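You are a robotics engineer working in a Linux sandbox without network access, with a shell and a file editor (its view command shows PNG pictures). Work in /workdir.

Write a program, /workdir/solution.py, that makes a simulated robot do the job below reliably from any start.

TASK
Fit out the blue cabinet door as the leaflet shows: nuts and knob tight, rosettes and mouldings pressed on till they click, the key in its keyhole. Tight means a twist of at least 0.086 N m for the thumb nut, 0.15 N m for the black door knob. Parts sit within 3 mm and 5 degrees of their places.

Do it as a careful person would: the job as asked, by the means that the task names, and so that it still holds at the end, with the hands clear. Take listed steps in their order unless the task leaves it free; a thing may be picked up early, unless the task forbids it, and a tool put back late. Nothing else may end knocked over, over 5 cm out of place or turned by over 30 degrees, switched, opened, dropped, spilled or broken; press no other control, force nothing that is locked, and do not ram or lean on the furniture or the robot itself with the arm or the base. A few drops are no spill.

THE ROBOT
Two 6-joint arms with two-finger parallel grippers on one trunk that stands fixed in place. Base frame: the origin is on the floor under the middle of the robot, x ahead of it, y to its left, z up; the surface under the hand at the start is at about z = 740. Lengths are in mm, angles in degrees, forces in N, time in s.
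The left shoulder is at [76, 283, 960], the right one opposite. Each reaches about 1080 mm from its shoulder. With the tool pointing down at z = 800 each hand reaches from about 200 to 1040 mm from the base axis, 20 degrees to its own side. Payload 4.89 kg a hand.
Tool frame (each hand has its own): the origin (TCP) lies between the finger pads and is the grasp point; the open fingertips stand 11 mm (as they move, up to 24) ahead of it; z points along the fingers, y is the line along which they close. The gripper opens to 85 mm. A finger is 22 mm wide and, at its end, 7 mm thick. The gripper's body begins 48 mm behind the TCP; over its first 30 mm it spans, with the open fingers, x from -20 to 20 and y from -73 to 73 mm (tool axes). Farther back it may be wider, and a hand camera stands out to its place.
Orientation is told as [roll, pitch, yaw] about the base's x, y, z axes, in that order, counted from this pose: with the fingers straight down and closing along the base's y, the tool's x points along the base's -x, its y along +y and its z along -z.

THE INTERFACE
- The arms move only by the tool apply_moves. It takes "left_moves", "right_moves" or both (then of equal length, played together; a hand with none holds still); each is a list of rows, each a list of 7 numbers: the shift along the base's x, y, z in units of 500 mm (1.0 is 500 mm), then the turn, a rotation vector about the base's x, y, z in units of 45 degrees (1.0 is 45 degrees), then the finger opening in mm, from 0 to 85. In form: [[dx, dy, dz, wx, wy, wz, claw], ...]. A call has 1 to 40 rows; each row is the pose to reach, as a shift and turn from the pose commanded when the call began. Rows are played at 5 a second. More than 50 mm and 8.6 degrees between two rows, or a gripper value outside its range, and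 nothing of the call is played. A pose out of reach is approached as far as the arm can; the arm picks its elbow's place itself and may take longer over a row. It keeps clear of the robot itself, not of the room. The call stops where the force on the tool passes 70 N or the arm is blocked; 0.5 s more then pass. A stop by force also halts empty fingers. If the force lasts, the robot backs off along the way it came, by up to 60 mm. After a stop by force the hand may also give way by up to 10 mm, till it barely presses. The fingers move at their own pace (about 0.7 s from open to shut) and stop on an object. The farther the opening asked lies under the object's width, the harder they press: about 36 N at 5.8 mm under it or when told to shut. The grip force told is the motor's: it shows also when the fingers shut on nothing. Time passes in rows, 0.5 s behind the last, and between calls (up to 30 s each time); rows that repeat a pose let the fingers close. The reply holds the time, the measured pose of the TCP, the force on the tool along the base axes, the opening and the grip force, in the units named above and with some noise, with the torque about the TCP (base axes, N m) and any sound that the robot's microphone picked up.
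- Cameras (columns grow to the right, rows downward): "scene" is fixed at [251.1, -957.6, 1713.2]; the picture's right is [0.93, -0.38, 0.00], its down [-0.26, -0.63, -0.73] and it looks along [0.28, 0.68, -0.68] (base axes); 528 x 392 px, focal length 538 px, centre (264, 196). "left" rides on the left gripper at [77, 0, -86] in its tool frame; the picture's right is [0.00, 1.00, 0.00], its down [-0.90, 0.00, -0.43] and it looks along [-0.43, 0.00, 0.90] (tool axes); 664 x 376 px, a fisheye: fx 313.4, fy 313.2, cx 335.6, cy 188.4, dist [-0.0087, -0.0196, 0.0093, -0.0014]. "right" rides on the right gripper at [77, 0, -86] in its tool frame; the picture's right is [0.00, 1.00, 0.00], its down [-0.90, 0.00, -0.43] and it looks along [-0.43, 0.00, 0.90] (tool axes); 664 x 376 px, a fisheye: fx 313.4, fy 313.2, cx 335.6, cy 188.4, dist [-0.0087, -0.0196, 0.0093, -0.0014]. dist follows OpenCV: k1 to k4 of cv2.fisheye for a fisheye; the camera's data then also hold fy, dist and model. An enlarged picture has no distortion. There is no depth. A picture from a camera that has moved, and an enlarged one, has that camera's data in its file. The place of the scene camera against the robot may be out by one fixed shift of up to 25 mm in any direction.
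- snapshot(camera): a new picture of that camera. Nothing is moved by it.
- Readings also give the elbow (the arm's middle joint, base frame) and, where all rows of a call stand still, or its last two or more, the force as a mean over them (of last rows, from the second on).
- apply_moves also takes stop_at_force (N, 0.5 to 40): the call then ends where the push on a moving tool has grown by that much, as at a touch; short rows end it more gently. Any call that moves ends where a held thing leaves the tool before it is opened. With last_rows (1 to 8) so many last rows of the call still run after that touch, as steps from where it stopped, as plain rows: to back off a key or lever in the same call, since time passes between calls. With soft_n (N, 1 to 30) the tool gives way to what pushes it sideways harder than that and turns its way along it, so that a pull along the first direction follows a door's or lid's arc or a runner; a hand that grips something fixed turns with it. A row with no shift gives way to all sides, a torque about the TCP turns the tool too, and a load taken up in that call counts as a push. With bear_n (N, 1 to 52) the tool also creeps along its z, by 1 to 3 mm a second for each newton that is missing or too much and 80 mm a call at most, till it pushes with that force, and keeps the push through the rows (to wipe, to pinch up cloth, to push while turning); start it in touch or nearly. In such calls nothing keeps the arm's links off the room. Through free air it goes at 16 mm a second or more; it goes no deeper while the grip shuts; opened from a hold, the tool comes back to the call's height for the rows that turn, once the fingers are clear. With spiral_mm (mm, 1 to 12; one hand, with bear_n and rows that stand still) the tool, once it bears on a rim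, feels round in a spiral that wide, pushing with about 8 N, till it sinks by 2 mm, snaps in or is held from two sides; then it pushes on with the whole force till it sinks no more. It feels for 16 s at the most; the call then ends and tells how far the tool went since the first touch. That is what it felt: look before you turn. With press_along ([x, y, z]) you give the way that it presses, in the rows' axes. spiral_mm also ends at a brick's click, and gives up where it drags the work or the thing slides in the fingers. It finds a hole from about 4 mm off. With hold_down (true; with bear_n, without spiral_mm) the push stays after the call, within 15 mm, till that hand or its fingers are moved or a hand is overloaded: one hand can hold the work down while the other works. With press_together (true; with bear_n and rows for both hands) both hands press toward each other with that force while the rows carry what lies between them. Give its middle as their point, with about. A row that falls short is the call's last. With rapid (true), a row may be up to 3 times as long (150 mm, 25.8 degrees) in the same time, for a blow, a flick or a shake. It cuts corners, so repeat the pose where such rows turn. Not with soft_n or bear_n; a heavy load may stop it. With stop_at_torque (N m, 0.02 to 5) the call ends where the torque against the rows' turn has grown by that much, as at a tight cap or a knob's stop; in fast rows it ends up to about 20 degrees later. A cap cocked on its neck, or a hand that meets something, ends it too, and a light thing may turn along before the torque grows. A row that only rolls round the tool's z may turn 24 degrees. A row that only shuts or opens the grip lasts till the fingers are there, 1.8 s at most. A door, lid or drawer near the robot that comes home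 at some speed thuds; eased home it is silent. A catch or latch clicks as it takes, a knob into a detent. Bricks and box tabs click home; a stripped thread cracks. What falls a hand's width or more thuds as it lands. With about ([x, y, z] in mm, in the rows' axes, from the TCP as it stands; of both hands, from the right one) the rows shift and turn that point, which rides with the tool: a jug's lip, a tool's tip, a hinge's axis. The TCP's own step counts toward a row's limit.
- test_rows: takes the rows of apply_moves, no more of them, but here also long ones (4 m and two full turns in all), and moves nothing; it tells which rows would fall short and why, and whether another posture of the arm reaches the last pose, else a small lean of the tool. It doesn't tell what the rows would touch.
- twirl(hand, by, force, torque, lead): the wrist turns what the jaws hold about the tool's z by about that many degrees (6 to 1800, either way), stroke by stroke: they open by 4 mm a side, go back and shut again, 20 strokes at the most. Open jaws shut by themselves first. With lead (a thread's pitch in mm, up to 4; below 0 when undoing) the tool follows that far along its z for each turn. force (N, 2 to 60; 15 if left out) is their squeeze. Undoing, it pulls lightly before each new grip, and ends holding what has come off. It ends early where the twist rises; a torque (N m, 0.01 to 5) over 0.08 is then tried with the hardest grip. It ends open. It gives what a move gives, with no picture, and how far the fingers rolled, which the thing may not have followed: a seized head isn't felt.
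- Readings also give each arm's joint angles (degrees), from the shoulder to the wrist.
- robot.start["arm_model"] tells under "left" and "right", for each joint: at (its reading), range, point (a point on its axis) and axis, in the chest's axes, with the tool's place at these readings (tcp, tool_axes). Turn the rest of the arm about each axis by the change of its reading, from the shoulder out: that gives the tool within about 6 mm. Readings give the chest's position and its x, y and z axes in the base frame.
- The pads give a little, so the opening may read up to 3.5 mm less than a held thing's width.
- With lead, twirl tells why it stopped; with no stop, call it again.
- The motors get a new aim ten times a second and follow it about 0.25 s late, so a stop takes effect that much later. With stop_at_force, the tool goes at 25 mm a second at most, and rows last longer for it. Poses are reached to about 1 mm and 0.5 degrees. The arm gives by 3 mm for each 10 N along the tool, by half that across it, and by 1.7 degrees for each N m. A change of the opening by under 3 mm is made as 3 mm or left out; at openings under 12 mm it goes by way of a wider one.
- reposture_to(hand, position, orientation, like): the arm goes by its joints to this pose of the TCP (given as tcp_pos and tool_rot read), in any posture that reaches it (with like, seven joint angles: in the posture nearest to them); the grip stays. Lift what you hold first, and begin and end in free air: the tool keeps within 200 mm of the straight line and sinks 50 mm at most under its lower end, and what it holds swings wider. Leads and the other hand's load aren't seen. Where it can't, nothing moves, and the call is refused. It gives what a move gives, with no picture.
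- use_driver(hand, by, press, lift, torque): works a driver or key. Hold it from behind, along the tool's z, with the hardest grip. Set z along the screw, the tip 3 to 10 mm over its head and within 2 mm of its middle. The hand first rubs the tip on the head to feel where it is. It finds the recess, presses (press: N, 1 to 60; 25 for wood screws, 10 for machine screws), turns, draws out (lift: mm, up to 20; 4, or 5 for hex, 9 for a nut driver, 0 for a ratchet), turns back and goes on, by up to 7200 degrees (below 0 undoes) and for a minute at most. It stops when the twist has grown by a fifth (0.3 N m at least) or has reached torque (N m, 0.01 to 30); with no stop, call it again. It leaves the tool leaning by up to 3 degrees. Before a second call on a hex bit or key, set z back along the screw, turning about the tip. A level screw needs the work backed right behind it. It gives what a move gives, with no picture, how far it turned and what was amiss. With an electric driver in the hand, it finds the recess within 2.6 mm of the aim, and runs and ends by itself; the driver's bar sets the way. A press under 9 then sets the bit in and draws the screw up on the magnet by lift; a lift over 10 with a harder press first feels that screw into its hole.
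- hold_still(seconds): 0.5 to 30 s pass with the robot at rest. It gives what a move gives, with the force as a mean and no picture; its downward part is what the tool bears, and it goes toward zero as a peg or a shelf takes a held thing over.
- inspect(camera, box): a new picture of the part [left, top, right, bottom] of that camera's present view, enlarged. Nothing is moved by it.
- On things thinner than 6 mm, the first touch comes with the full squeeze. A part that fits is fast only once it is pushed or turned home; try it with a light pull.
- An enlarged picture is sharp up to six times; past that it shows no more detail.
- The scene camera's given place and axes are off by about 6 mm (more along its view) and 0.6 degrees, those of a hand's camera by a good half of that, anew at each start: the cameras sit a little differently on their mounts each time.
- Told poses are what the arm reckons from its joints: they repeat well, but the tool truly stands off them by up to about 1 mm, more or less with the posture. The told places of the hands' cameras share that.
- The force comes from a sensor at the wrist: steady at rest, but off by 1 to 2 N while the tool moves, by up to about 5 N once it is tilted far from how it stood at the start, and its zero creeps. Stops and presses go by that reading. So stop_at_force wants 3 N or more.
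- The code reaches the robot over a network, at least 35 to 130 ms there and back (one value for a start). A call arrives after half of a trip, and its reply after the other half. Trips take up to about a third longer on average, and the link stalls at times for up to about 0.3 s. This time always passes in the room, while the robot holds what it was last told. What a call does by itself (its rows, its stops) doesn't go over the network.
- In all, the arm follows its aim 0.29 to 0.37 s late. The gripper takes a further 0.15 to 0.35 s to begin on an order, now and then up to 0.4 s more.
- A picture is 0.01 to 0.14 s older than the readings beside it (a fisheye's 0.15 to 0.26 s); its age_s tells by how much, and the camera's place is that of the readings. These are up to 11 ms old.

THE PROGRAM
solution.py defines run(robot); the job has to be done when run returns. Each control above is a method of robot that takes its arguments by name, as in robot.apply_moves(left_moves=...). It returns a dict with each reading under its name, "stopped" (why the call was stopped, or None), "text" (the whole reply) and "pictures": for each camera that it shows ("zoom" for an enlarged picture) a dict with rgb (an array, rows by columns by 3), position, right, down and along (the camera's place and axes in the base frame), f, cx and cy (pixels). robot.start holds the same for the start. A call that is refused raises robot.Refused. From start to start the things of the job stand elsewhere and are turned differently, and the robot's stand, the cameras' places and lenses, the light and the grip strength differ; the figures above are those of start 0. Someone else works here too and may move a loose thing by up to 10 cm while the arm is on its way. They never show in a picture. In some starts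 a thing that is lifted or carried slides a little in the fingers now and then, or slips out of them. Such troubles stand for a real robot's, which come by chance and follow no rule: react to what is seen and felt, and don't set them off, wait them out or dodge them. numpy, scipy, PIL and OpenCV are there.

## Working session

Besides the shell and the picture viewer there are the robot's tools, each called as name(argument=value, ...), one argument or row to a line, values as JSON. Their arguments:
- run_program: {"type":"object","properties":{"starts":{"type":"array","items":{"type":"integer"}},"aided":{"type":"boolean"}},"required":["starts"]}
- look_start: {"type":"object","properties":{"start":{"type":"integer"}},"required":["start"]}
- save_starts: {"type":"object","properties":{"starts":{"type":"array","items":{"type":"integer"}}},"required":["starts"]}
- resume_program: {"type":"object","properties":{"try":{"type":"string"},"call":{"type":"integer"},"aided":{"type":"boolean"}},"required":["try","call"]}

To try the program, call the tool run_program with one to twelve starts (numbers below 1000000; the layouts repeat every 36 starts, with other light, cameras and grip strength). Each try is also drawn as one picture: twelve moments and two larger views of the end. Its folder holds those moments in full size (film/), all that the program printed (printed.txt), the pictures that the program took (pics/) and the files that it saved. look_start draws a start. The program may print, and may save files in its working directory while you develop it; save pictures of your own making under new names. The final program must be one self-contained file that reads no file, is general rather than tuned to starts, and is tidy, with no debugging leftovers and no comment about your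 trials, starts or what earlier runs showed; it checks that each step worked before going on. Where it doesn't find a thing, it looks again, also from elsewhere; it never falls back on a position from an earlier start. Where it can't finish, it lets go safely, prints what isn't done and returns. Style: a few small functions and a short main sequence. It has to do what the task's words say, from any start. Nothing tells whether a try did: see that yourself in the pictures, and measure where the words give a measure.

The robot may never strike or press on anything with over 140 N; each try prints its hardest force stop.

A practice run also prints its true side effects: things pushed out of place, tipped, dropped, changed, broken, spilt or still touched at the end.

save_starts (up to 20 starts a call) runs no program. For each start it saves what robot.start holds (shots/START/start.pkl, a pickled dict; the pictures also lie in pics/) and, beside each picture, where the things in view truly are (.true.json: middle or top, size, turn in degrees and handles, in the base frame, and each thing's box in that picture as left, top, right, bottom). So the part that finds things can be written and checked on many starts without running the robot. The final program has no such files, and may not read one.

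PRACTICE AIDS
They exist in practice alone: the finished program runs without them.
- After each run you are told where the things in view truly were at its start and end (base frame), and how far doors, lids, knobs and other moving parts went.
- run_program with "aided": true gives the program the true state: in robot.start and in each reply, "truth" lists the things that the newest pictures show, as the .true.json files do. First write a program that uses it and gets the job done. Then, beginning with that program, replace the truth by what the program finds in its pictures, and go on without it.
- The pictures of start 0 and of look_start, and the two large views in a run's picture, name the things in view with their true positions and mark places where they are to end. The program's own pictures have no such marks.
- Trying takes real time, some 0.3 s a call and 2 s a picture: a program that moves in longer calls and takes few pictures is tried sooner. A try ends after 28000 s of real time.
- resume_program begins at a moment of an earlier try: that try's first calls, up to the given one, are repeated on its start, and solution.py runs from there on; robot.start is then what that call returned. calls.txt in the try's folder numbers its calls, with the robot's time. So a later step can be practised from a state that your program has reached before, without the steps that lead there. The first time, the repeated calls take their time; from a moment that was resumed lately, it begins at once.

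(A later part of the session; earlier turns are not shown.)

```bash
        view.hide(apply(part.place, cloud(part.kind.solid, 12)))
    return poses_of(door_shift(view, arm.door) @ plan.goal @ grip)


def set_on(plan, pose, seat):
    """Lowers the held part over its studs or into its hole, feeling round for them if need be."""
    if lower(plan.arm, pose, seat.entry) > seat.rest + 1.7 and seat.kind is not HINGE:
        plan.arm.stay(rows=5, bear_n=7, press_along=[0, 0, -1], spiral_mm=4)
    check_grip(plan)
    if plan.arm.pose[2] - pose[2] > seat.rest + 3.2:
        raise Trouble(f'the {seat.kind.name} does not go on')


def screw_down(arm, kind, pose, least):
    """Twirls a part till it is tight, which it can't be before the least turn. Returns whether it came tight.

    The fingers keep their height, clear of the hinge, as it runs down in them.
    """
    turned = 0
    for _ in range(8):
        stop = arm.call('twirl', hand=arm.side, by=1800, force=15, torque=THREADS[kind], lead=0.1) or ''
        turned += float(arm.reply['text'].split('fingers rolled:')[1].split()[0])
        if 'rose to the torque' in stop and turned > least:
            return True
        if stop:  # a twist that comes early is a finger that touches below; else the fingers have slipped off above
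            pose = raised(pose, 0.8 if 'twist' in stop else -0.8)
        pose[5] = arm.pose[5]
        arm.stay(kind.width + 8)
        arm.play([raised(pose, 4), raised(pose, 4), raised(pose, 2), pose])
    return False


def press_home(bench, part, force):
    """Presses on the middle of a part with the shut fingers. Returns whether it clicked."""
    plan = bench.press(part, np.zeros((1, 3)))
    if plan is None:
        return False
    arm, clicks, hand = plan.arm, plan.arm.clicks, part.place @ plan.grip.hand
    bench.go(arm, hover(hand, part.bottom), 0)
    lower(arm, poses_of(hand), 4)
    arm.stay(rows=10, bear_n=force)
    let_go(arm, 0)
    return arm.clicks > clicks


def install(bench, plan, seat):
    """Takes a part to its seat and makes it fast. Returns whether it was felt or heard to go home."""
    kind, arm, clicks = seat.kind, plan.arm, plan.arm.clicks
    plan = take(bench, plan)
    carry(bench, plan, seat.entry + 20)
    pose = line_up(bench, plan)
    set_on(plan, pose, seat)
    home = kind not in THREADS or screw_down(arm, kind, raised(pose, seat.rest), 1800)
    if kind in PUSHES and abs(plan.grip.hand[0, 3]) < 20:
        arm.stay(rows=10, bear_n=PUSHES[kind])
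    release(bench)
    if kind in PUSHES:
        home = arm.clicks > clicks or press_home(bench, Part(kind, plan.goal), PUSHES[kind])
    if not home:
        bench.seen.append(Part(kind, plan.goal, 1, examined=True))
    return home


def on_seat(bench, part, seat):
    x, y, z, roll, pitch, yaw = poses_of(inverse(bench.door @ seat.place) @ part.place)
    return np.hypot(x, y) < 2.5 and z < seat.rest + 2.5 and np.hypot(roll, pitch) < 8 \
        and abs(wrap(yaw, seat.kind.period or 1)) < 5


def make_fast(bench, part, seat):
    """Presses or screws home a part that was found resting on its seat."""
    kind, part.place = part.kind, bench.door @ seat.place
    if kind in PUSHES and not press_home(bench, part, PUSHES[kind] + 15):
        print(f'Not sure: a {kind.name} was pressed on, but no click was heard')
    if kind in THREADS:
        part.place = part.place @ frame(z=seat.rest)
        plan = easiest(bench.takes(part, kind.grips()))
        if plan is None:
            raise Lost(f'a {kind.name} cannot be reached to tighten it')
        hand = plan.arm.door @ seat.place @ frame(z=seat.rest) @ plan.grip.hand
        bench.go(plan.arm, hover(hand, part.bottom), plan.grip.opening)
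        descend(plan.arm, poses_of(hand), plan.grip.opening)
        tight = screw_down(plan.arm, kind, poses_of(hand), -1)
        let_go(plan.arm, plan.grip.opening)
        if not tight:
            raise Lost(f'a {kind.name} does not come tight')
    bench.seen.remove(part)


def advance(bench, seat):
    """Does the next thing that a step of the leaflet needs. Returns whether the step is done."""
    parts = bench.loose(seat.kind)
    if doubtful := [part for part in bench.loose() if not part.sure]:
        examine(bench, doubtful[0])
    elif missing := [kind for kind, count in bench.stock.items() if len(bench.loose(kind)) < count]:
        search(bench, missing[0])
    elif seated := [part for part in parts if on_seat(bench, part, seat)]:
        make_fast(bench, seated[0], seat)
        return True
    elif awkward := next(bench.awkward(), None):
        make_reachable(bench, [awkward])
    elif plan := easiest([bench.direct(part, seat) for part in parts]):
        return aim(bench, plan, plan.grip.opening) and install(bench, plan, seat)
    else:
        make_reachable(bench, parts)
    return False


def turn_to_key(bench):
    """From here on the key is a part of its own, to be examined in its holder."""
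    for holder in bench.loose(HOLDER):
        bench.fixtures.append((holder.place, [WOOD_BLOCK]))
        bench.seen = [Part(KEY, holder.place @ KEY_TIP, 1, examined=True)]
    bench.stock = Counter([KEY])


def fit(bench, seat):
    """One step of the leaflet, taken up again after any trouble."""
    bench.setbacks, troubled = 0, False
    while bench.setbacks < 12:
        try:
            if troubled:
                recover(bench)
            troubled = False
            if any(advance(bench, seat) for _ in range(20)):
                bench.stock[seat.kind] -= 1
                bench.fitted.append(Part(seat.kind, bench.door @ seat.place))
                return
            bench.setbacks += 4
        except Trouble as trouble:
            print(trouble)
            bench.setbacks, troubled = bench.setbacks + 1, True
    raise Lost(f'a {seat.kind.name} could not be fitted')


def withdraw(bench):
    try:
        recover(bench)
        for arm in bench.arms:
            bench.go(arm, arm.rest)
    except Trouble as trouble:
        print(trouble)


def run(robot):
    bench = Bench(robot)
    try:
        survey(bench)
        for seat in SEATS:
            if seat.kind is KEY:
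                turn_to_key(bench)
            fit(bench, seat)
    except (Lost, Trouble) as trouble:
        print(f'Stopped: {trouble}. Not fitted:', ', '.join(seat.kind.name for seat in SEATS[len(bench.fitted):]))
    withdraw(bench)
E
cd /workdir; ./build.sh; wc -l solution.py
```

```text
1704 solution.py
```

```bash
cd /workdir; ls; wc -l src/*; cat build.sh; ls dev; cat src/a_geometry.py src/b_arm.py
```

```text
bak
build.sh
dev
pics
runs
shots
solution.py
src
start0
  134 src/a_geometry.py
  164 src/b_arm.py
  180 src/c_view.py
  265 src/d_parts.py
  116 src/e_upright.py
  187 src/f_anyhow.py
  269 src/g_bench.py
  389 src/h_job.py
 1704 total
#!/bin/sh
cd /workdir; cat src/[a-z]_*.py "$@" > solution.py; python -c "import solution"
TH.pkl
a1.py
a2.py
a3.py
a4.py
base.py
brief.py
c1.py
cal011.pkl
calls.py
d1.py
d2.py
d3.py
dbg.py
doors.pkl
drop.py
drops
e1.py
e2.py
e3.py
e4.py
e5.py
e6.py
ev.py
fast.py
g0.py
g1.py
g2.py
g3.py
k1.py
k2.py
k3.py
k4.py
k5.py
l1.py
leaf011.pkl
log.py
look.py
m1.py
m2.py
m3.py
meas.py
mont.py
mp.py
ov.py
p1.py
p2.py
prof.py
q.py
q2.py
res.py
room.py
s1.py
six.pkl
six.py
slips.py
sub.py
t.py
truth.pkl
v.py
x1.py
x2.py
x6.py
x7.py
x8.py
x9.py
"""Fits out the blue cabinet door in the leaflet's order.

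Lengths are in mm, angles in degrees. A pose is [x, y, z, roll, pitch, yaw] in the base frame, a frame its 4 x 4
matrix. A hand's frame has its origin at the TCP, the fingers along -z, closing along y, and the camera toward -x.
"""
import itertools
from collections import Counter, namedtuple
from dataclasses import dataclass
from functools import cache, cached_property

import cv2
import numpy as np
from scipy.spatial import ConvexHull, cKDTree
from scipy.spatial.transform import Rotation

# ---------------------------------------------------------------- geometry

TABLE, DOOR_TOP = 740.0, 772.0
DOWN = np.array([0, 0, -1.0])
RANDOM = np.random.default_rng(0)

# An upright box with rounded corners, in the frame of the thing that it belongs to.
Prism = namedtuple('Prism', 'x y half_x half_y corner bottom top')


def disc(radius, bottom, top, x=0, y=0):
    return Prism(x, y, radius, radius, radius, bottom, top)


def block(x0, x1, y0, y1, bottom, top):
    return Prism((x0 + x1) / 2, (y0 + y1) / 2, abs(x1 - x0) / 2, abs(y1 - y0) / 2, 0, bottom, top)


def frames(poses):
    poses = np.asarray(poses, float)
    result = np.zeros(poses.shape[:-1] + (4, 4))
    turns = Rotation.from_euler('xyz', poses[..., 3:].reshape(-1, 3), degrees=True)
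    result[..., :3, :3] = turns.as_matrix().reshape(poses.shape[:-1] + (3, 3))
    result[..., :3, 3], result[..., 3, 3] = poses[..., :3], 1
    return result


def frame(x=0, y=0, z=0, yaw=0, pitch=0, roll=0):
    return frames([x, y, z, roll, pitch, yaw])


def poses_of(matrices):
    turns = Rotation.from_matrix(matrices[..., :3, :3]).as_euler('xyz', degrees=True)
    return np.concatenate([matrices[..., :3, 3], turns], -1)


def apply(matrices, points):
    return np.asarray(points) @ np.swapaxes(matrices[..., :3, :3], -1, -2) + matrices[..., None, :3, 3]


def inverse(matrix):
    return np.linalg.inv(matrix)


def length(vectors):
    return np.linalg.norm(vectors, axis=-1)


def unit(vectors):
    return vectors / (length(vectors)[..., None] + 1e-9)


def wrap(angle, period=360):
    return (angle + period / 2) % period - period / 2


def raised(pose, height):
    return pose + np.array([0, 0, height, 0, 0, 0])


def rim(prism, z, spacing=3.0):
    """Points round the prism's outline at the height z, counter-clockwise."""
    turn = np.radians(np.linspace(0, 90, 13 if prism.corner else 1))
    corners = [np.array([sx * (prism.half_x - prism.corner), sy * (prism.half_y - prism.corner)])
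               + prism.corner * np.c_[np.cos(turn + i * np.pi / 2), np.sin(turn + i * np.pi / 2)]
               for i, (sx, sy) in enumerate([(1, 1), (-1, 1), (-1, -1), (1, -1)])]
    flat = np.vstack(corners) + [prism.x, prism.y]
    return resample(np.c_[flat, np.full(len(flat), z)], spacing)


def resample(loop, spacing):
    """Evenly spaced points along a closed polygon."""
    loop = np.vstack([loop, loop[0]])
    along = np.r_[0, np.cumsum(length(np.diff(loop, axis=0)))]
    count = max(24, int(along[-1] / spacing))
    steps = (np.arange(count) + 0.5) * along[-1] / count
    return np.stack([np.interp(steps, along, column) for column in loop.T], -1)


def cloud(prisms, spacing=3.0):
    return np.vstack([rim(prism, z, spacing) for prism in prisms for z in (prism.bottom, prism.top)])


def distance(prism, points):
    """Signed distance of the points (in its own frame) from a prism."""
    qx = np.abs(points[..., 0] - prism.x) - prism.half_x + prism.corner
    qy = np.abs(points[..., 1] - prism.y) - prism.half_y + prism.corner
    side = np.hypot(np.maximum(qx, 0), np.maximum(qy, 0)) + np.minimum(np.maximum(qx, qy), 0) - prism.corner
    up = np.maximum(points[..., 2] - prism.top, prism.bottom - points[..., 2])
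    return np.hypot(np.maximum(side, 0), np.maximum(up, 0)) + np.minimum(np.maximum(side, up), 0)


def clearance(points, obstacles):
    """Signed distance of the points from the nearest of some obstacles, each a frame with its prisms."""
    points = np.float32(points)
    return np.min([distance(prism, local) for place, prisms in obstacles
                   for local in [apply(np.float32(inverse(place)), points)] for prism in prisms], 0)


# ---------------------------------------------------------------- the bench, in the frame of the door's top face

STUDS = [(97, y) for y in (107, 63, -63, -107)]
KNOB_STUD, KEYHOLE = (-96, 0), (-96, -58)
CORNERS = [(x, y) for x in (64, -64) for y in (102, -102)]
DOWELS = CORNERS + [(x, y) for x in (64, -64) for y in (60, -60)] + [(x, y) for x in (30, -30) for y in (102, -102)]
DOOR = [block(s * 51, s * 115, -150, 150, -32, 0) for s in (1, -1)] \
    + [block(-115, 115, s * 89, s * 150, -32, 0) for s in (1, -1)] \
    + [block(-18, 18, s * 134, s * 175, -32, 11) for s in (1, -1)] \
    + [disc(3, 0, 13, *stud) for stud in STUDS] + [disc(3, 0, 18, *KNOB_STUD)] \
    + [disc(2.5, 0, 8, *dowel) for dowel in DOWELS]
ROOM = [block(-400, 600, -1200, 700, -90, -32.5),  # table
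        block(-900, 600, 620, 900, -90, 1200), block(420, 700, -1200, 900, -90, 1200),  # walls
        block(-125, 190, -800, -465, -32, 95), block(170, 420, -1100, -520, -32, 240)]  # the next work place
TRUNK = block(-250, 170, -500, 500, 0, 1060)  # in the base frame
WORK_AREA = block(-330, 410, -480, 600, -32, 60)
LEAFLET_WIDTH, LEAFLET_HEIGHT = 420, 304
SHEET = frame(pitch=31)  # the leaflet leans back from its foot
LEAFLET = [(SHEET, [block(0, 60, -211, 211, 0, LEAFLET_HEIGHT)]),
           (np.eye(4), [block(0, 195, -211, 211, 0, 3), block(70, 195, -211, 211, 0, 110)])]


# ---------------------------------------------------------------- arms

class Trouble(Exception):
    """A step did not work out, but may be tried again."""


class Lost(Exception):
    """There is no way to go on."""


def fingertip(opening):
    """How far the fingertips stand ahead of the TCP."""
    return np.sqrt(57.15 ** 2 - (opening / 2 - 5.5) ** 2) - 33


def finger(opening, side):
    """Points on one finger's end, in the hand's frame."""
    profile = [(0, 0), (3.5, 0), (7, 0), (10, 6), (13.5, 6), (0, 8), (0, 18), (13.5, 18), (0, 30), (13.5, 30)]
    return np.array([(x, side * (opening / 2 + y), z - fingertip(opening))
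                     for x in np.linspace(-11, 11, 5) for y, z in profile])


@cache
def gripper(opening):
    """Balls (x, y, z, radius) in the hand's frame that cover the gripper and its camera, with a margin."""
    end = np.array([opening / 2, -fingertip(opening)])
    joints = [(12, *end + (8, 46), 9), (7, *end + (16, 37), 7)]
    joints += [(6, *(1 - share) * (end + (25, 51)) + share * np.array([56, 72]), 10 + 5 * share) for share in (0, 0.5, 1)]
    balls = [(sx * x, sy * y, z, radius) for x, y, z, radius in joints for sx in (1, -1) for sy in (1, -1)]
    balls += [(0, y, 70, 24) for y in (-25, 0, 25)] + [(0, 0, z, 52) for z in (110, 150, 190)]
    balls += [(-80, y, 98, 30) for y in (-15, 15)] + [(42, 0, 102, 28)]
    tips = np.vstack([finger(opening, 1), finger(opening, -1)])
    return np.vstack([np.c_[tips, np.zeros(len(tips))], balls])


class Arm:
    CAMERA = np.array([[0, 0.9031, 0.4292, -77], [1, 0, 0, 0], [0, 0.4292, -0.9031, 86], [0, 0, 0, 1]])

    def __init__(self, robot, side):
        self.robot, self.side, self.reply = robot, side, robot.start
        self.sign = 1 if side == 'left' else -1
        self.shoulder = np.array([60, self.sign * 420, 960.0])
        self.rest = np.array([330, 295 if side == 'left' else -400, 1060, 0, 0, 0.0])
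        self.aim, self.claw = self.pose, 85.0  # what was last commanded
        self.camera_error, self.table_hue = np.eye(4), (0, 0)
        self.door = None
        self.clicks = 0

    def reading(self, name):
        return np.array(self.reply[f'{self.side}_{name}'], float)

    @property
    def pose(self):
        return self.unwound(np.r_[self.reading('tcp_pos'), self.reading('tool_rot')])

    @property
    def width(self):
        return float(self.reading('grip_width'))

    @property
    def resting(self):
        return length(self.pose[:3] - self.rest[:3]) < 20

    def heading(self, wrist):
        out = wrist[..., :2] - self.shoulder[:2]
        return np.arctan2(out[..., 1], out[..., 0]) + self.sign * np.arcsin(np.minimum(133.3 / length(out), 1))

    def unwound(self, poses):
        """The poses with their yaw counted the way round that the wrist can turn."""
        poses = np.array(poses, float)
        heading = np.degrees(self.heading(poses))
        poses[..., 5] = heading + wrap(poses[..., 5] - heading)
        return poses

    def links(self, hands):
        """For each hand frame: balls that cover the wrist and forearm, and how much reach is left."""
        up = hands[:, :3, 2]
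        wrist = hands[:, :3, 3] + 242.2 * up
        heading = self.heading(wrist)
        ahead = np.c_[np.cos(heading), np.sin(heading), 0 * heading]
        left = np.cross([0, 0, 1], ahead)
        axis = unit(np.cross(left, up))
        bend = wrist - 99.7 * axis
        forearm = bend + self.sign * 127 * left
        out, rise = ((bend - self.shoulder) * ahead).sum(1), bend[:, 2] - self.shoulder[2]
        span = np.hypot(out, rise)
        lift = np.arctan2(rise, out) + np.arccos(np.clip((425 ** 2 + span ** 2 - 392 ** 2) / (850 * span), -1, 1))
        elbow = self.shoulder + 425 * (np.cos(lift)[:, None] * ahead + np.sin(lift)[:, None] * [0, 0, 1])
        centres = [wrist, bend] + [forearm + share * (elbow - forearm) for share in (0, 0.25, 0.5, 1)]
        roll = np.degrees(np.arccos(np.clip((axis * hands[:, :3, 0]).sum(1), -1, 1)))
        spare = np.minimum.reduce([808 - span, span - 200, out - 40, 167 - roll, 400 * (0.87 - np.abs((up * left).sum(1)))])
        return np.stack(centres, 1), np.array([68, 68, 70, 62, 62, 78]), spare

    def gaps(self, poses, opening, obstacles, load=None):
        """For each pose, the gap left to each obstacle, and last the reach that is left. Under zero is a clash."""
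        hands = frames(np.atleast_2d(poses))
        balls = gripper(opening) if load is None else np.vstack([gripper(opening), np.c_[load, 0 * load[:, 0]]])
        centres, radii, spare = self.links(hands)
        points = np.concatenate([apply(hands, balls[:, :3]), centres], 1).astype(np.float32)
        radii = np.r_[balls[:, 3], radii]
        gaps = []
        for place, prisms in obstacles:
            local = apply(inverse(place).astype(np.float32), points)
            gaps += [(distance(prism, local) - radii).min(1) for prism in prisms]
        return np.stack(gaps + [spare], 1)

    def call(self, control, **arguments):
        try:
            self.reply = getattr(self.robot, control)(**arguments)
        except self.robot.Refused as refusal:
            raise Trouble(f'a call was refused: {refusal}') from refusal
        self.aim = self.pose
        self.clicks += 'snap' in self.reply['text']
        return self.reply['stopped']

    def play(self, poses, claw=None, **options):
        """One call through these poses. Returns why it was stopped, or None."""
        self.claw = self.claw if claw is None else claw
        here, ahead = frames(self.aim), frames(poses)
        turns = Rotation.from_matrix(ahead[:, :3, :3] @ here[:3, :3].T).as_rotvec(degrees=True)
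        rows = np.c_[(ahead[:, :3, 3] - here[:3, 3]) / 500, turns / 45, np.full(len(ahead), self.claw)]
        stop = self.call('apply_moves', **{self.side + '_moves': rows.tolist()}, **options)
        if not stop and 'bear_n' not in options and length(self.pose - poses[-1]) < 2.5:
            self.aim = 0.6 * poses[-1] + 0.4 * self.pose  # friction makes a single reading differ by chance
        return stop

    def move(self, target, claw=None, step=44, **options):
        """Goes in a straight line. Returns why the move was stopped, or None."""
        way = line(self.aim, self.unwound(target), step)
        rows = 20 if length(way[-1, 3:] - way[0, 3:]) > 160 else 40
        for first in range(0, len(way), rows):
            stop = self.play(way[first:first + rows], claw, **options)
            if stop:
                return stop
        return None

    def reach(self, target, claw=None, **options):
        """A move that has to get there."""
        stop = self.move(target, claw, **options)
        if stop:
            raise Trouble(f'the {self.side} arm was {stop}')

    def stay(self, claw=None, rows=3, **options):
        return self.play([self.aim] * rows, claw, **options)

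    def picture(self, point=None, radius=0):
        """An enlarged picture, taken at rest, of the middle of the camera's view or of a ball round a point."""
        self.stay(rows=1)
        middle, half = np.array([336, 188]), 188
        if point is not None:
            local = apply(inverse(frames(self.pose) @ self.CAMERA), [point])[0]
            half = np.clip(313 * radius / length(local), 75, 188)
            middle = np.clip(middle + 313 * unit(local[:2]) * np.arccos(unit(local)[2]), half, 2 * middle - half - [8, 0])
        reply = self.robot.inspect(camera=self.side, box=[int(side) for side in (*middle - half, *middle + half)])
        return View(reply['pictures']['zoom'], self.camera_error, frames(self.pose), self.width, self.table_hue)


def line(start, end, step=44):
    """Poses on the straight way to the end, no farther apart than a row may be."""
    roll, pitch, yaw = np.abs(end[3:] - start[3:])
    count = int(max(length(end[:3] - start[:3]) / step, np.hypot(roll + yaw, pitch) / 7.5)) + 1
    return np.linspace(start, end, count + 1)[1:]
```

```bash
cd /workdir; cat src/c_view.py src/d_parts.py
```

```text
# ---------------------------------------------------------------- pictures

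class View:
    """A picture with its camera."""

    def __init__(self, picture, error=np.eye(4), hand=None, opening=85, table_hue=(0, 0)):
        self.rgb = np.ascontiguousarray(picture['rgb'])
        self.told = np.eye(4)
        self.told[:3] = np.array([picture[name] for name in ('right', 'down', 'along', 'position')]).T
        self.camera = self.told @ error
        self.focal, self.centre = picture['f'], np.array([picture['cx'], picture['cy']])
        self.fisheye = picture.get('model') == 'fisheye'
        self.free = np.ones(self.rgb.shape[:2], np.uint8)
        self.shades = cv2.GaussianBlur(np.sqrt(self.rgb.astype(np.float32)), (0, 0), 0.9)
        self.logs = np.log(cv2.GaussianBlur(self.rgb.astype(np.float32), (0, 0), 0.9) + 8)
        self.hues, self.table_hue = self.logs[..., :2] - self.logs[..., 1:], table_hue
        if hand is not None:
            self.hide(apply(hand, cloud([block(-22, 22, -76, 76, 47, 55)])))
            for side in (1, -1):
                tip = [finger(opening, side) + [x, -1.5 * side, -2] for x in (-2, 2)]
                root = [(x, side * y, 55) for x in (-22, 22) for y in (opening / 2 - 8, 76)]
                self.hide(apply(hand, np.vstack(tip + [root])))

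    def paint(self, image, points, value):
        """Fills what the convex body round these points covers in the picture."""
        points = points[unit(points - self.eye) @ self.camera[:3, 2] > 0.1]
        if len(points):
            cv2.fillConvexPoly(image, cv2.convexHull(self.pixels(points).astype(np.int32)), value)

    def hide(self, points):
        self.paint(self.free, points, 0)

    def cover(self, obstacles):
        """For each pixel, the height under which the obstacles, the hand or the picture's border hide things."""
        heights = np.zeros(self.free.shape, np.float32)
        layers = [apply(place, rim(prism, z, 8)) for place, prisms in obstacles for prism in prisms
                  for z in np.arange(prism.top, prism.bottom, -5)]
        for layer in sorted(layers, key=lambda layer: layer[:, 2].min()):
            self.paint(heights, layer, layer[:, 2].min())
        return np.where(np.pad(self.free[1:-1, 1:-1], 1), heights, np.inf)

    @property
    def eye(self):
        return self.camera[:3, 3]

    def pixels(self, points, camera=None):
        camera = self.camera if camera is None else camera
        local = (points - camera[:3, 3]) @ camera[:3, :3]
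        if self.fisheye:
            return self.centre + self.focal * unit(local[..., :2]) * np.arccos(unit(local)[..., 2:])
        return self.centre + self.focal * local[..., :2] / np.maximum(local[..., 2:], 1)

    def sample(self, image, pixels, how=cv2.INTER_LINEAR):
        return cv2.remap(image, np.clip(pixels, -9, 9999).astype(np.float32), None, how)

    def sees(self, pixels):
        return self.sample(self.free, pixels, cv2.INTER_NEAREST) > 0

    def edges(self, pixels, normals, reach, colour):
        """How far along each normal the strongest edge within reach (pixels) lies, and its strength.

        colour: the weights of red, green and blue that should drop at the edge, or None for any change.
        """
        offsets = np.linspace(-1, 1, 33) * np.maximum(reach, 2)[:, None]
        probes = pixels[:, None] + offsets[..., None] * normals[:, None]
        drops = self.sample(self.shades, probes - 0.8 * normals[:, None], cv2.INTER_CUBIC) \
            - self.sample(self.shades, probes + 0.8 * normals[:, None], cv2.INTER_CUBIC)
        steps = length(drops) if colour is None else drops @ unit(np.array(colour))
        best, each = steps.argmax(1), np.arange(len(steps))
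        usable = (best % 32 > 0) & self.sees(probes + 3 * normals[:, None]).all(1) \
            & self.sees(probes - 3 * normals[:, None]).all(1)
        return offsets[each, best], steps[each, best] * usable


def grid(place, area, z, scale):
    """Points that cover an area of a frame's plane at the height z: rows along x, columns along y."""
    x = np.arange(area.x - area.half_x, area.x + area.half_x, scale)
    y = np.arange(area.y - area.half_y, area.y + area.half_y, scale)
    return apply(place, np.stack(np.broadcast_arrays(x[:, None], y[None], z), -1))


def strokes(*loops):
    """Each point of some closed loops, paired with one a little farther along its loop."""
    return np.vstack([np.stack([loop, loop + 0.1 * (np.roll(loop, -1, 0) - np.roll(loop, 1, 0))], 1) for loop in loops])


def fit_edges(views, outline, placing, start, reaches, colour=None, stiffness=0.02):
    """Finds the values that lay a model's edges on those of the pictures.

    outline(eye) gives strokes in the model's frame, counter-clockwise as seen from that point; placing(values, view)
    gives the model's frame and the camera's. Returns the values and the share of the visible edge that was found.
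    """
    values, share = np.array(start, float), 0
    for reach in reaches:
        slopes, misses, strengths, visible = [], [], [], 0
        for view in views:
            place, camera = placing(values, view)
            points, farther = np.swapaxes(outline(apply(inverse(place), [camera[:3, 3]])[0]), 0, 1)

            def pixels(trial, points=points):
                model, lens = placing(trial, view)
                return view.pixels(apply(model, points), lens)

            at = pixels(values)
            normals = unit(pixels(values, farther) - at)[:, ::-1] * [-1, 1]
            zoom = view.focal / np.maximum((apply(place, points) - camera[:3, 3]) @ camera[:3, 2], 1)
            offset, strength = view.edges(at, normals, reach * zoom, colour)
            moves = [((pixels(values + 0.05 * nudge) - at) * normals).sum(1) / 0.05 for nudge in np.eye(len(values))]
            slopes.append(np.stack(moves, 1) / zoom[:, None])
            misses.append(offset / zoom)
            strengths.append(strength)
            visible += view.sees(at[:, None]).sum()
        slopes, misses, trust = np.vstack(slopes), np.concatenate(misses), np.clip(np.concatenate(strengths) - 0.2, 0, 1)
        change = np.zeros(len(values))
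        for tolerance in reach * np.array([1, 0.5, 0.25, 0.15, 0.15, 0.15]):
            weighted = slopes.T * trust / (1 + ((misses - slopes @ change) / tolerance) ** 2)
            change = np.linalg.solve(weighted @ slopes + stiffness * np.eye(len(values)),
                                     weighted @ misses - stiffness * (values - start))
        values += change
        share = trust @ (np.abs(misses - slopes @ change) < 0.4 * reach) / max(visible, 20)
    return values, share


def rough_door(views):
    """The door's frame, to a few mm, from where the pictures show a blue frame of its size."""
    points, votes, best = grid(np.eye(4), block(300, 1100, -500, 500, 0, 0), DOOR_TOP, 2.0), 0, []
    for view in views:
        colours = view.sample(view.rgb, view.pixels(points)).astype(float)
        seen = view.sees(view.pixels(points)) & (colours.sum(2) > 120)
        blue = (colours[..., 2] - colours[..., 0]) / (colours.sum(2) + 30)
        if seen.any():
            votes = votes + seen * np.where(blue - np.median(blue[seen]) > 0.08, 1, -1) * (1 if view.fisheye else 0.5)
    for yaw in range(-30, 31, 2):
        x, y, _ = np.moveaxis(np.abs(grid(frame(yaw=-yaw), block(-220, 221, -220, 221, 0, 0), 0, 2.0)), -1, 0)
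        shape = 2.0 * ((x < 115) & (y < 150) & ((x > 51) | (y > 89))) - ((x < 130) & (y < 165))
        score = cv2.filter2D(votes.astype(np.float32), -1, shape.astype(np.float32), borderType=cv2.BORDER_CONSTANT)
        best.append((score.max(), *points.reshape(-1, 3)[score.argmax()], yaw))
    return frame(*max(best)[1:])


DOOR_EDGE = strokes(rim(block(-115, 115, -150, 150, 0, 0), 0))
DOOR_EDGES = np.vstack([DOOR_EDGE, strokes(rim(block(-60, 60, -98, 98, 0, 0), 0), rim(block(-51, 51, -89, 89, 0, 0), -5))])


def calibrate(views, door):
    """The door's frame, the camera's error on its mount and the fit's share, from one hand's pictures of the door."""
    def placing(values, view):
        return door @ frame(values[0], values[1], 0, values[2]), view.told @ frames(values[3:])

    values, _ = fit_edges(views, lambda eye: DOOR_EDGE, placing, np.zeros(9), (14, 10, 6, 3))
    values, share = fit_edges(views, lambda eye: DOOR_EDGES, placing, values, (1.5, 1, 0.8))
    return placing(values, views[0])[0], frames(values[3:]), share


def door_shift(view, door):
    """By how much the door seems shifted from its frame in one close picture, which the arm's own error causes."""
    values, _ = fit_edges([view], lambda eye: DOOR_EDGES, lambda shift, view: (frame(*shift) @ door, view.camera),
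                          np.zeros(2), (2, 1.2, 0.8), stiffness=1)
    return frame(*values)


def find_leaflet(views, door):
    """The frame of the middle of the leaflet's foot, from where bright paper of its outline borders on darker."""
    best = np.array([190.0, 0, 0])
    for spread, steps, margin in (((72, 200, 20), (8, 8, 2.5), 9), ((9, 9, 3), (1.5, 1.5, 0.5), 2.5)):
        trials = best + np.array(list(itertools.product(*[np.arange(-s, s + 0.1, d) for s, d in zip(spread, steps)])))
        sheets = door @ frames(np.insert(trials, 2, np.array([[TABLE - DOOR_TOP, 0, 0]]).T, 1)) @ SHEET
        inside, outside = ([(0, y, m) for y in np.linspace(-190, 190, 14)]
                           + [(0, s * (LEAFLET_WIDTH / 2 - m), z) for s in (1, -1) for z in np.linspace(20, 200, 7)]
                           for m in (margin, -margin))
        score = 0
        for view in views:
            inner, outer = view.pixels(apply(sheets, inside)), view.pixels(apply(sheets, outside))
            white = view.logs.min(2)
            step = np.clip(view.sample(white, inner) - view.sample(white, outer), -0.15, 0.15)
            score = score + (step * view.sees(inner) * view.sees(outer)).sum(1)
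        best = trials[score.argmax()]
    return door @ frame(best[0], best[1], TABLE - DOOR_TOP, best[2])


# ---------------------------------------------------------------- shapes

UNDERSIDE = frame(roll=180)


def lathe(*profile):
    return cloud([disc(radius, z, z) for radius, z in profile], 1.0)


def box(*spans):
    return np.array(list(itertools.product(*spans)), float)


def circle(radius, x=0, y=0):
    return rim(disc(radius, 0, 0, x, y), 0)


def oblong(x0, x1, y0, y1):
    return rim(block(x0, x1, y0, y1, 0, 0), 0, 1.5)


def directions(count):
    """Unit vectors, evenly spread."""
    z, turn = (np.arange(count) + 0.5) * 2 / count - 1, np.arange(count) * np.pi * (3 - np.sqrt(5))
    return np.c_[np.sqrt(1 - z ** 2) * np.cos(turn), np.sqrt(1 - z ** 2) * np.sin(turn), z]


SIGHTS, DOWNS = directions(300), cKDTree(directions(3000))


def silhouette(bodies, eye):
    """Strokes round the convex bodies that these sets of points span, as seen together from the eye."""
    along = unit(bodies[0].mean(0) - eye)
    across = unit(np.cross(along, [0.8, 0.6, 0.01]))

    def flat(points):
        local = (points - eye) @ np.c_[across, np.cross(across, along), along]
        return np.float32(local[:, :2] / local[:, 2:])

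    hulls = [body[cv2.convexHull(flat(body), returnPoints=False).ravel()] for body in bodies]
    edges = []
    for hull in hulls:
        edge = strokes(resample(hull, 1.5))
        for other in (flat(other) for other in hulls if other is not hull):
            edge = edge[[cv2.pointPolygonTest(other, point.tolist(), True) < -0.003 for point in flat(edge[:, 0])]]
        edges.append(edge)
    return np.vstack(edges)


class Shape:
    """A part's whole form: convex bodies, flat faces (each a frame with its loops) and blind holes in the underside."""

    def __init__(self, bodies, faces=(), sockets=()):
        self.bodies, self.sockets = bodies, sockets
        self.faces = [*faces, *[(UNDERSIDE, [circle(2.9, x)[::-2]]) for x in sockets]]
        corners = np.vstack([body[ConvexHull(body).simplices] for body in bodies])
        areas = length(np.cross(corners[:, 1] - corners[:, 0], corners[:, 2] - corners[:, 0])) / 2
        picks = RANDOM.choice(len(areas), int(min(1.5 * areas.sum(), 12000)), p=areas / areas.sum())
        self.skin = np.einsum('ni,nij->nj', RANDOM.dirichlet([1, 1, 1], len(picks)), corners[picks])
        self.hull = np.vstack(bodies)[ConvexHull(np.vstack(bodies)).vertices]
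        self.size, self.middle = np.ptp(self.hull, axis=0), self.skin.mean(0)
        self.radius = length(self.hull - self.middle).max()

    @cached_property
    def outlines(self):
        """For each of the SIGHTS, strokes along the edges that show from there."""
        result = []
        for eye in self.middle + 260 * SIGHTS:
            edges = np.vstack([silhouette(self.bodies, eye)] + [apply(face, strokes(*loops)) for face, loops in self.faces
                                                                if unit(eye - face[:3, 3]) @ face[:3, 2] > 0.25])
            result.append(edges[np.linspace(0, len(edges) - 1, 60).astype(int)])
        return np.float32(result)

    @cached_property
    def rests(self):
        """For each of the DOWNS in the part's frame, where 'down' comes to point when it is let go on a level top."""
        downs, spokes = DOWNS.data, self.hull - self.middle
        for step in np.geomspace(0.06, 0.004, 110):
            low = spokes[(downs @ spokes.T).argmax(1)]
            downs = unit(downs - step * unit(low - (low * downs).sum(1)[:, None] * downs))
        return np.where(downs[:, 2:] < -0.99, DOWN, downs)

    def settled(self, places, doubt=1):
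        """The frames, tipped over as the part would tip: the worst way that so many nearby tilts lead to."""
        ends = self.rests[DOWNS.query(-places[:, 2, :3], doubt)[1].reshape(len(places), -1)]
        downs = np.einsum('nij,nj->ni', places[:, :3, :3], ends[np.arange(len(ends)), ends[..., 2].argmax(1)])
        pivots = apply(places, self.hull[(places[:, 2, :3] @ self.hull.T).argmin(1), None])
        tips = np.tile(np.eye(4), (len(places), 1, 1))
        tips[:, :3, :3] = Rotation.from_rotvec(unit(np.cross(downs, DOWN))
                                               * np.arccos(np.clip(downs @ DOWN, -1, 1))[:, None]).as_matrix()
        tips[:, :3, 3] = (pivots - apply(tips, pivots))[:, 0]
        return self.stood(tips @ places, pivots[:, 0, 2])

    def stood(self, places, level):
        """The frames, raised or lowered till the part's lowest point is at the level."""
        places = places.copy()
        places[..., 2, 3] += level - self.bottom(places)
        return places

    def bottom(self, places):
        return (places[..., 2, :3] @ self.hull.T).min(-1) + places[..., 2, 3]


# ---------------------------------------------------------------- parts

# step: weights of log red, green and blue that make the step from the table to the material about 1 or more.
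# edge: weights of the colours that drop most sharply at its edge.
# least, most: the range of its red-to-green and green-to-blue log ratios, counted from the table's.
Material = namedtuple('Material', 'step edge least most')
BRASS = Material((3, 0, -3), (1, 0, -1), (0.08, 0.38), (0.5, 2))
WOOD = Material((6, 0, -6), (1, 0, -1), (0.13, 0.13), (0.33, 0.4))
CREAM = Material((2, 3, 2), (1, 1, 1), (-0.1, -0.12), (0.17, 0.3))
RED = Material((4, -4, 0), (1, -1, 0), (0.25, -0.3), (1, 0.1))
BLACK = Material((5.5, -12.5, 5.5), (-1, -1, -1), (-0.15, -0.2), (0.25, 0.25))
STEEL = Material(None, None, (-0.15, -0.2), (0.2, 0.3))


class Grip(namedtuple('Grip', 'hand width flaw')):
    """The hand's frame in the part's, the width between the fingers, and how much speaks against it."""

    @property
    def opening(self):
        return min(max(round(self.width) + 6, 14), 85)


@dataclass(eq=False)
class Kind:
    """What one sort of part is like, in a frame at the middle of its underside."""
    name: str
    material: Material
    period: int  # the turn after which it looks the same, 0 if it is round
    shape: Shape
    solid: list  # prisms that cover it
    mark: Prism = None  # the outline by which it is sought on the table, between two heights
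    rims: list = ()  # the sharp edges by which it is measured from above
    domes: list = ()  # and the rounded pieces
    width: float = 0  # what the fingers close on
    pinch: float = 0  # how high their tips go
    holds: list = (np.eye(4),)  # where they may take it

    def outline(self, eye):
        return np.vstack([strokes(loop) for loop in self.rims] + ([silhouette(self.domes, eye)] if self.domes else []))

    def grips(self, leans=(0,)):
        """The grips in which it is fitted. A leaning hand pinches by a corner."""
        yaws = range(0, 360, 180 if self.period and self is not PANEL else 15)
        hands = [frame(0, 0, self.pinch + 3 * np.sin(np.radians(abs(lean))), 0, lean)
                 @ frame(-8 * np.sign(lean), 0, fingertip(self.width)) for lean in leans]
        return [Grip(hold @ frame(yaw=yaw) @ hand, self.width, 0.5 * abs(hold[0, 3]))
                for hold in self.holds for yaw in yaws for hand in hands]


def moulding(name, half, dowel):
    crest = ((-7, 9), (-5, 12.2), (0, 13), (5, 12.2), (7, 9))
    top = np.array([(s * half, s * y, z) for s in (1, -1) for y, z in ((-9, 9), *crest, (9, 9))], float)
    faces = [(UNDERSIDE, [oblong(-half, half, -9, 9)])] \
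        + [(frame(0, 9 * s, 4.5, roll=-90 * s), [oblong(-half, half, -4.5, 4.5)]) for s in (1, -1)] \
        + [(frame(half * s, 0, 4.5, pitch=90 * s), [oblong(-4.5, 4.5, -9, 9)]) for s in (1, -1)]
    shape = Shape([box((-half, half), (-9, 9), (0, 9)), top[np.abs(top[:, 1]) < 9]], faces, (dowel, -dowel))
    return Kind(name, CREAM, 180, shape, [block(-half, half, -9, 9, 0, 13)], block(-half, half, -9, 9, 10, 10),
                rims=[resample(top, 1.5)], width=18, pinch=2,
                holds=[frame(x) for x in (0, 18, -18, 36, -36, 54, -54, 72, -72) if abs(x) < half - 10])


def hinge():
    knuckle = [apply(frame(0, 18, 6, pitch=90), lathe(*profile))
               for profile in (((5.8, -26), (5.8, 26)), ((1.5, -33), (3.5, -30), (3.5, 30), (1.5, 33)))]
    bodies = [box((-35.8, 35.8), (-23.1, 12.6), (0, 3))] + knuckle
    holes = [circle(2.7, x)[::-1] for x in (22, -22)]
    faces = [(frame(0, -6, 3), holes), (frame(0, -6, 0, pitch=180), holes + [oblong(-35.8, 35.8, -17.1, 18.6)])]
    return Kind('hinge', BRASS, 360, Shape(bodies, faces),
                [block(-36, 36, -24, 12, 0, 3), block(-33, 33, 12, 24, 0, 12)], block(-35, 35, -24, 23, 3, 6),
                rims=[hole + [0, -6, 1.5] for hole in holes], domes=bodies, width=12, pinch=4,
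                holds=[frame(x, 18) for x in (0, 12, -12)])


def turned(name, material, profiles, solid, mark, dome, pinch, bore=0):
    """A round part, with a hole right through it or a blind one."""
    (foot, _), (_, top) = profiles[0][0], profiles[-1][-1]
    holes = [circle(bore)[::-1]] if bore else []
    faces = [(UNDERSIDE, [circle(foot), *holes])] + [(frame(z=top), [hole]) for hole in holes]
    shape = Shape([lathe(*profile) for profile in profiles], faces, () if bore else (0,))
    return Kind(name, material, 0, shape, solid, mark, domes=[lathe(*dome)], width=2 * solid[0].corner, pinch=pinch)


HINGE, SHORT, LONG = hinge(), moulding('short moulding', 50, 30), moulding('long moulding', 88, 60)
NUT = turned('thumb nut', BRASS, [((8.2, 0), (9, 3), (9, 14), (5.5, 18), (0.1, 20))],
             [disc(9, 0, 15), disc(6, 0, 20)], disc(9, 3, 12), ((8.3, 6), (9, 12), (5.5, 17), (2, 20)), 5.4)
PLATE = turned('backplate', BRASS, [((17, 0), (17, 6.5), (14, 8), (3.5, 9))],
               [disc(17, 0, 9)], disc(17, 2, 7), ((17, 0), (17, 6.5), (14, 8)), 1.5, bore=3.5)
KNOB = turned('knob', BLACK, [((11, 0), (11, 3), (7, 6)), ((7, 6), (7, 11)),
                              ((7, 11), (16, 18), (16, 26), (15, 28), (8, 31.3), (0.1, 32))],
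              [disc(16, 0, 32)], disc(15, 22, 27), ((15, 23), (15, 27), (8, 31.5)), 13)
ROSETTE = turned('rosette', CREAM, [((13, 0), (13, 14), (3, 15.5))],
                 [disc(13, 0, 16)], disc(13, 14, 14), ((13, 0), (13, 14)), 3)
BOARD = block(-97.5, 97.5, -59.5, 59.5, 0, 4)
PANEL = Kind('panel', RED, 180, Shape([box((-97.5, 97.5), (-59.5, 59.5), (0, 4)), lathe((16, 4), (16, 16))]),
             [BOARD, disc(16, 0, 18)], BOARD._replace(bottom=4), rims=[rim(BOARD, 4)], width=32, pinch=6)
BOW = frame(z=46, roll=90)
KEY = Kind('key', STEEL, 360,
           Shape([lathe((2, 0), (3, 1.5), (3, 26)), lathe((2.2, 26), (2.2, 35)), box((0, 11), (-1.5, 1.5), (3, 11)),
                  apply(BOW, lathe((12, -2), (12, 2)))],
                 [(BOW @ frame(z=2 * s, yaw=0, pitch=90 - 90 * s), [circle(12), circle(3.5, 0, 3.5)[::-2]]) for s in (1, -1)]),
           [block(-3, 3, -3, 3, 0, 34), block(0, 11, -2, 2, 3, 11), block(-12, 12, -2, 2, 34, 58)],
           width=4, pinch=39)
KEY_TIP = frame(-4, 0, 8, pitch=5)  # the key stands in its holder, leaning toward its bit
WOOD_BLOCK, WOOD_CORNERS = block(-28, 28, -22, 22, 0, 22), box((-28, 28), (-22, 22), (0, 22))
HOLDER = Kind('key holder', WOOD, 180, Shape([WOOD_CORNERS], [(frame(z=22), [oblong(-28, 28, -22, 22), circle(12)])]),
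              [WOOD_BLOCK, block(-12, 12, -4, 4, 0, 66)], WOOD_BLOCK._replace(bottom=22), domes=[WOOD_CORNERS])
UPRIGHT_KINDS = [HINGE, NUT, PLATE, KNOB, PANEL, ROSETTE, SHORT, LONG, HOLDER]

# The leaflet's steps. entry: how far above its seat a part meets its stud, dowel or hole. rest: how far above it
# the part stops before it is screwed or pressed home.
Seat = namedtuple('Seat', 'kind place entry rest')
SEATS = [Seat(HINGE, frame(103, y, 0, -90), 13, 0) for y in (85, -85)] \
    + [Seat(NUT, frame(*stud, 3), 10, 5) for stud in STUDS] \
    + [Seat(PLATE, frame(*KNOB_STUD), 18, 0), Seat(KNOB, frame(*KNOB_STUD, 9), 9, 6.2)] \
    + [Seat(PANEL, frame(0, 0, -5, 90), 13, 0)] \
    + [Seat(ROSETTE, frame(*corner), 8, 1.3) for corner in CORNERS] \
    + [Seat(SHORT, frame(0, y), 8, 1.3) for y in (102, -102)] \
    + [Seat(LONG, frame(x, 0, 0, 90), 8, 1.3) for x in (64, -64)] \
    + [Seat(KEY, frame(*KEYHOLE, -16, -90), 17, 0)]
THREADS = {NUT: 0.12, KNOB: 0.2}  # the twist to tighten with, N m
PUSHES = {ROSETTE: 25, SHORT: 35, LONG: 35}  # N


@dataclass(eq=False)
class Part:
    kind: Kind
    place: np.ndarray
    quality: float = 0.0  # how well the pictures bear it out
    sure: bool = False  # whether it is known which way up it lies
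    examined: bool = False  # whether it was placed from pictures all round

    @property
    def at(self):
        return self.place[:3, 3]

    @property
    def middle(self):
        return apply(self.place, [self.kind.shape.middle])[0]

    @property
    def bottom(self):
        return self.kind.shape.bottom(self.place)

    @property
    def upright(self):
        """Whether it stands the right way up on the table."""
        return self.kind in UPRIGHT_KINDS and self.place[2, 2] > 0.9999 and abs(self.at[2] - TABLE) < 0.1

    def matches(self, other):
        """Whether the other is this part again. If so, its frame is turned the way round that this one's is."""
        turn = poses_of(inverse(self.place) @ other.place)[5]
        rest = wrap(turn, self.kind.period) if self.kind.period else 0
        if other.kind is not self.kind or length(other.at - self.at) > 5 or abs(rest) > 8:
            return False
        other.place = other.place @ frame(yaw=rest - turn)
        return True

    def overlaps(self, other):
        return any(distance(a.kind.mark, apply(inverse(a.place) @ b.place, probes(b.kind.mark, 4)[0])
                            * [1, 1, 0] + [0, 0, a.kind.mark.top]).min() <= 0 for a, b in ((self, other), (other, self)))
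```

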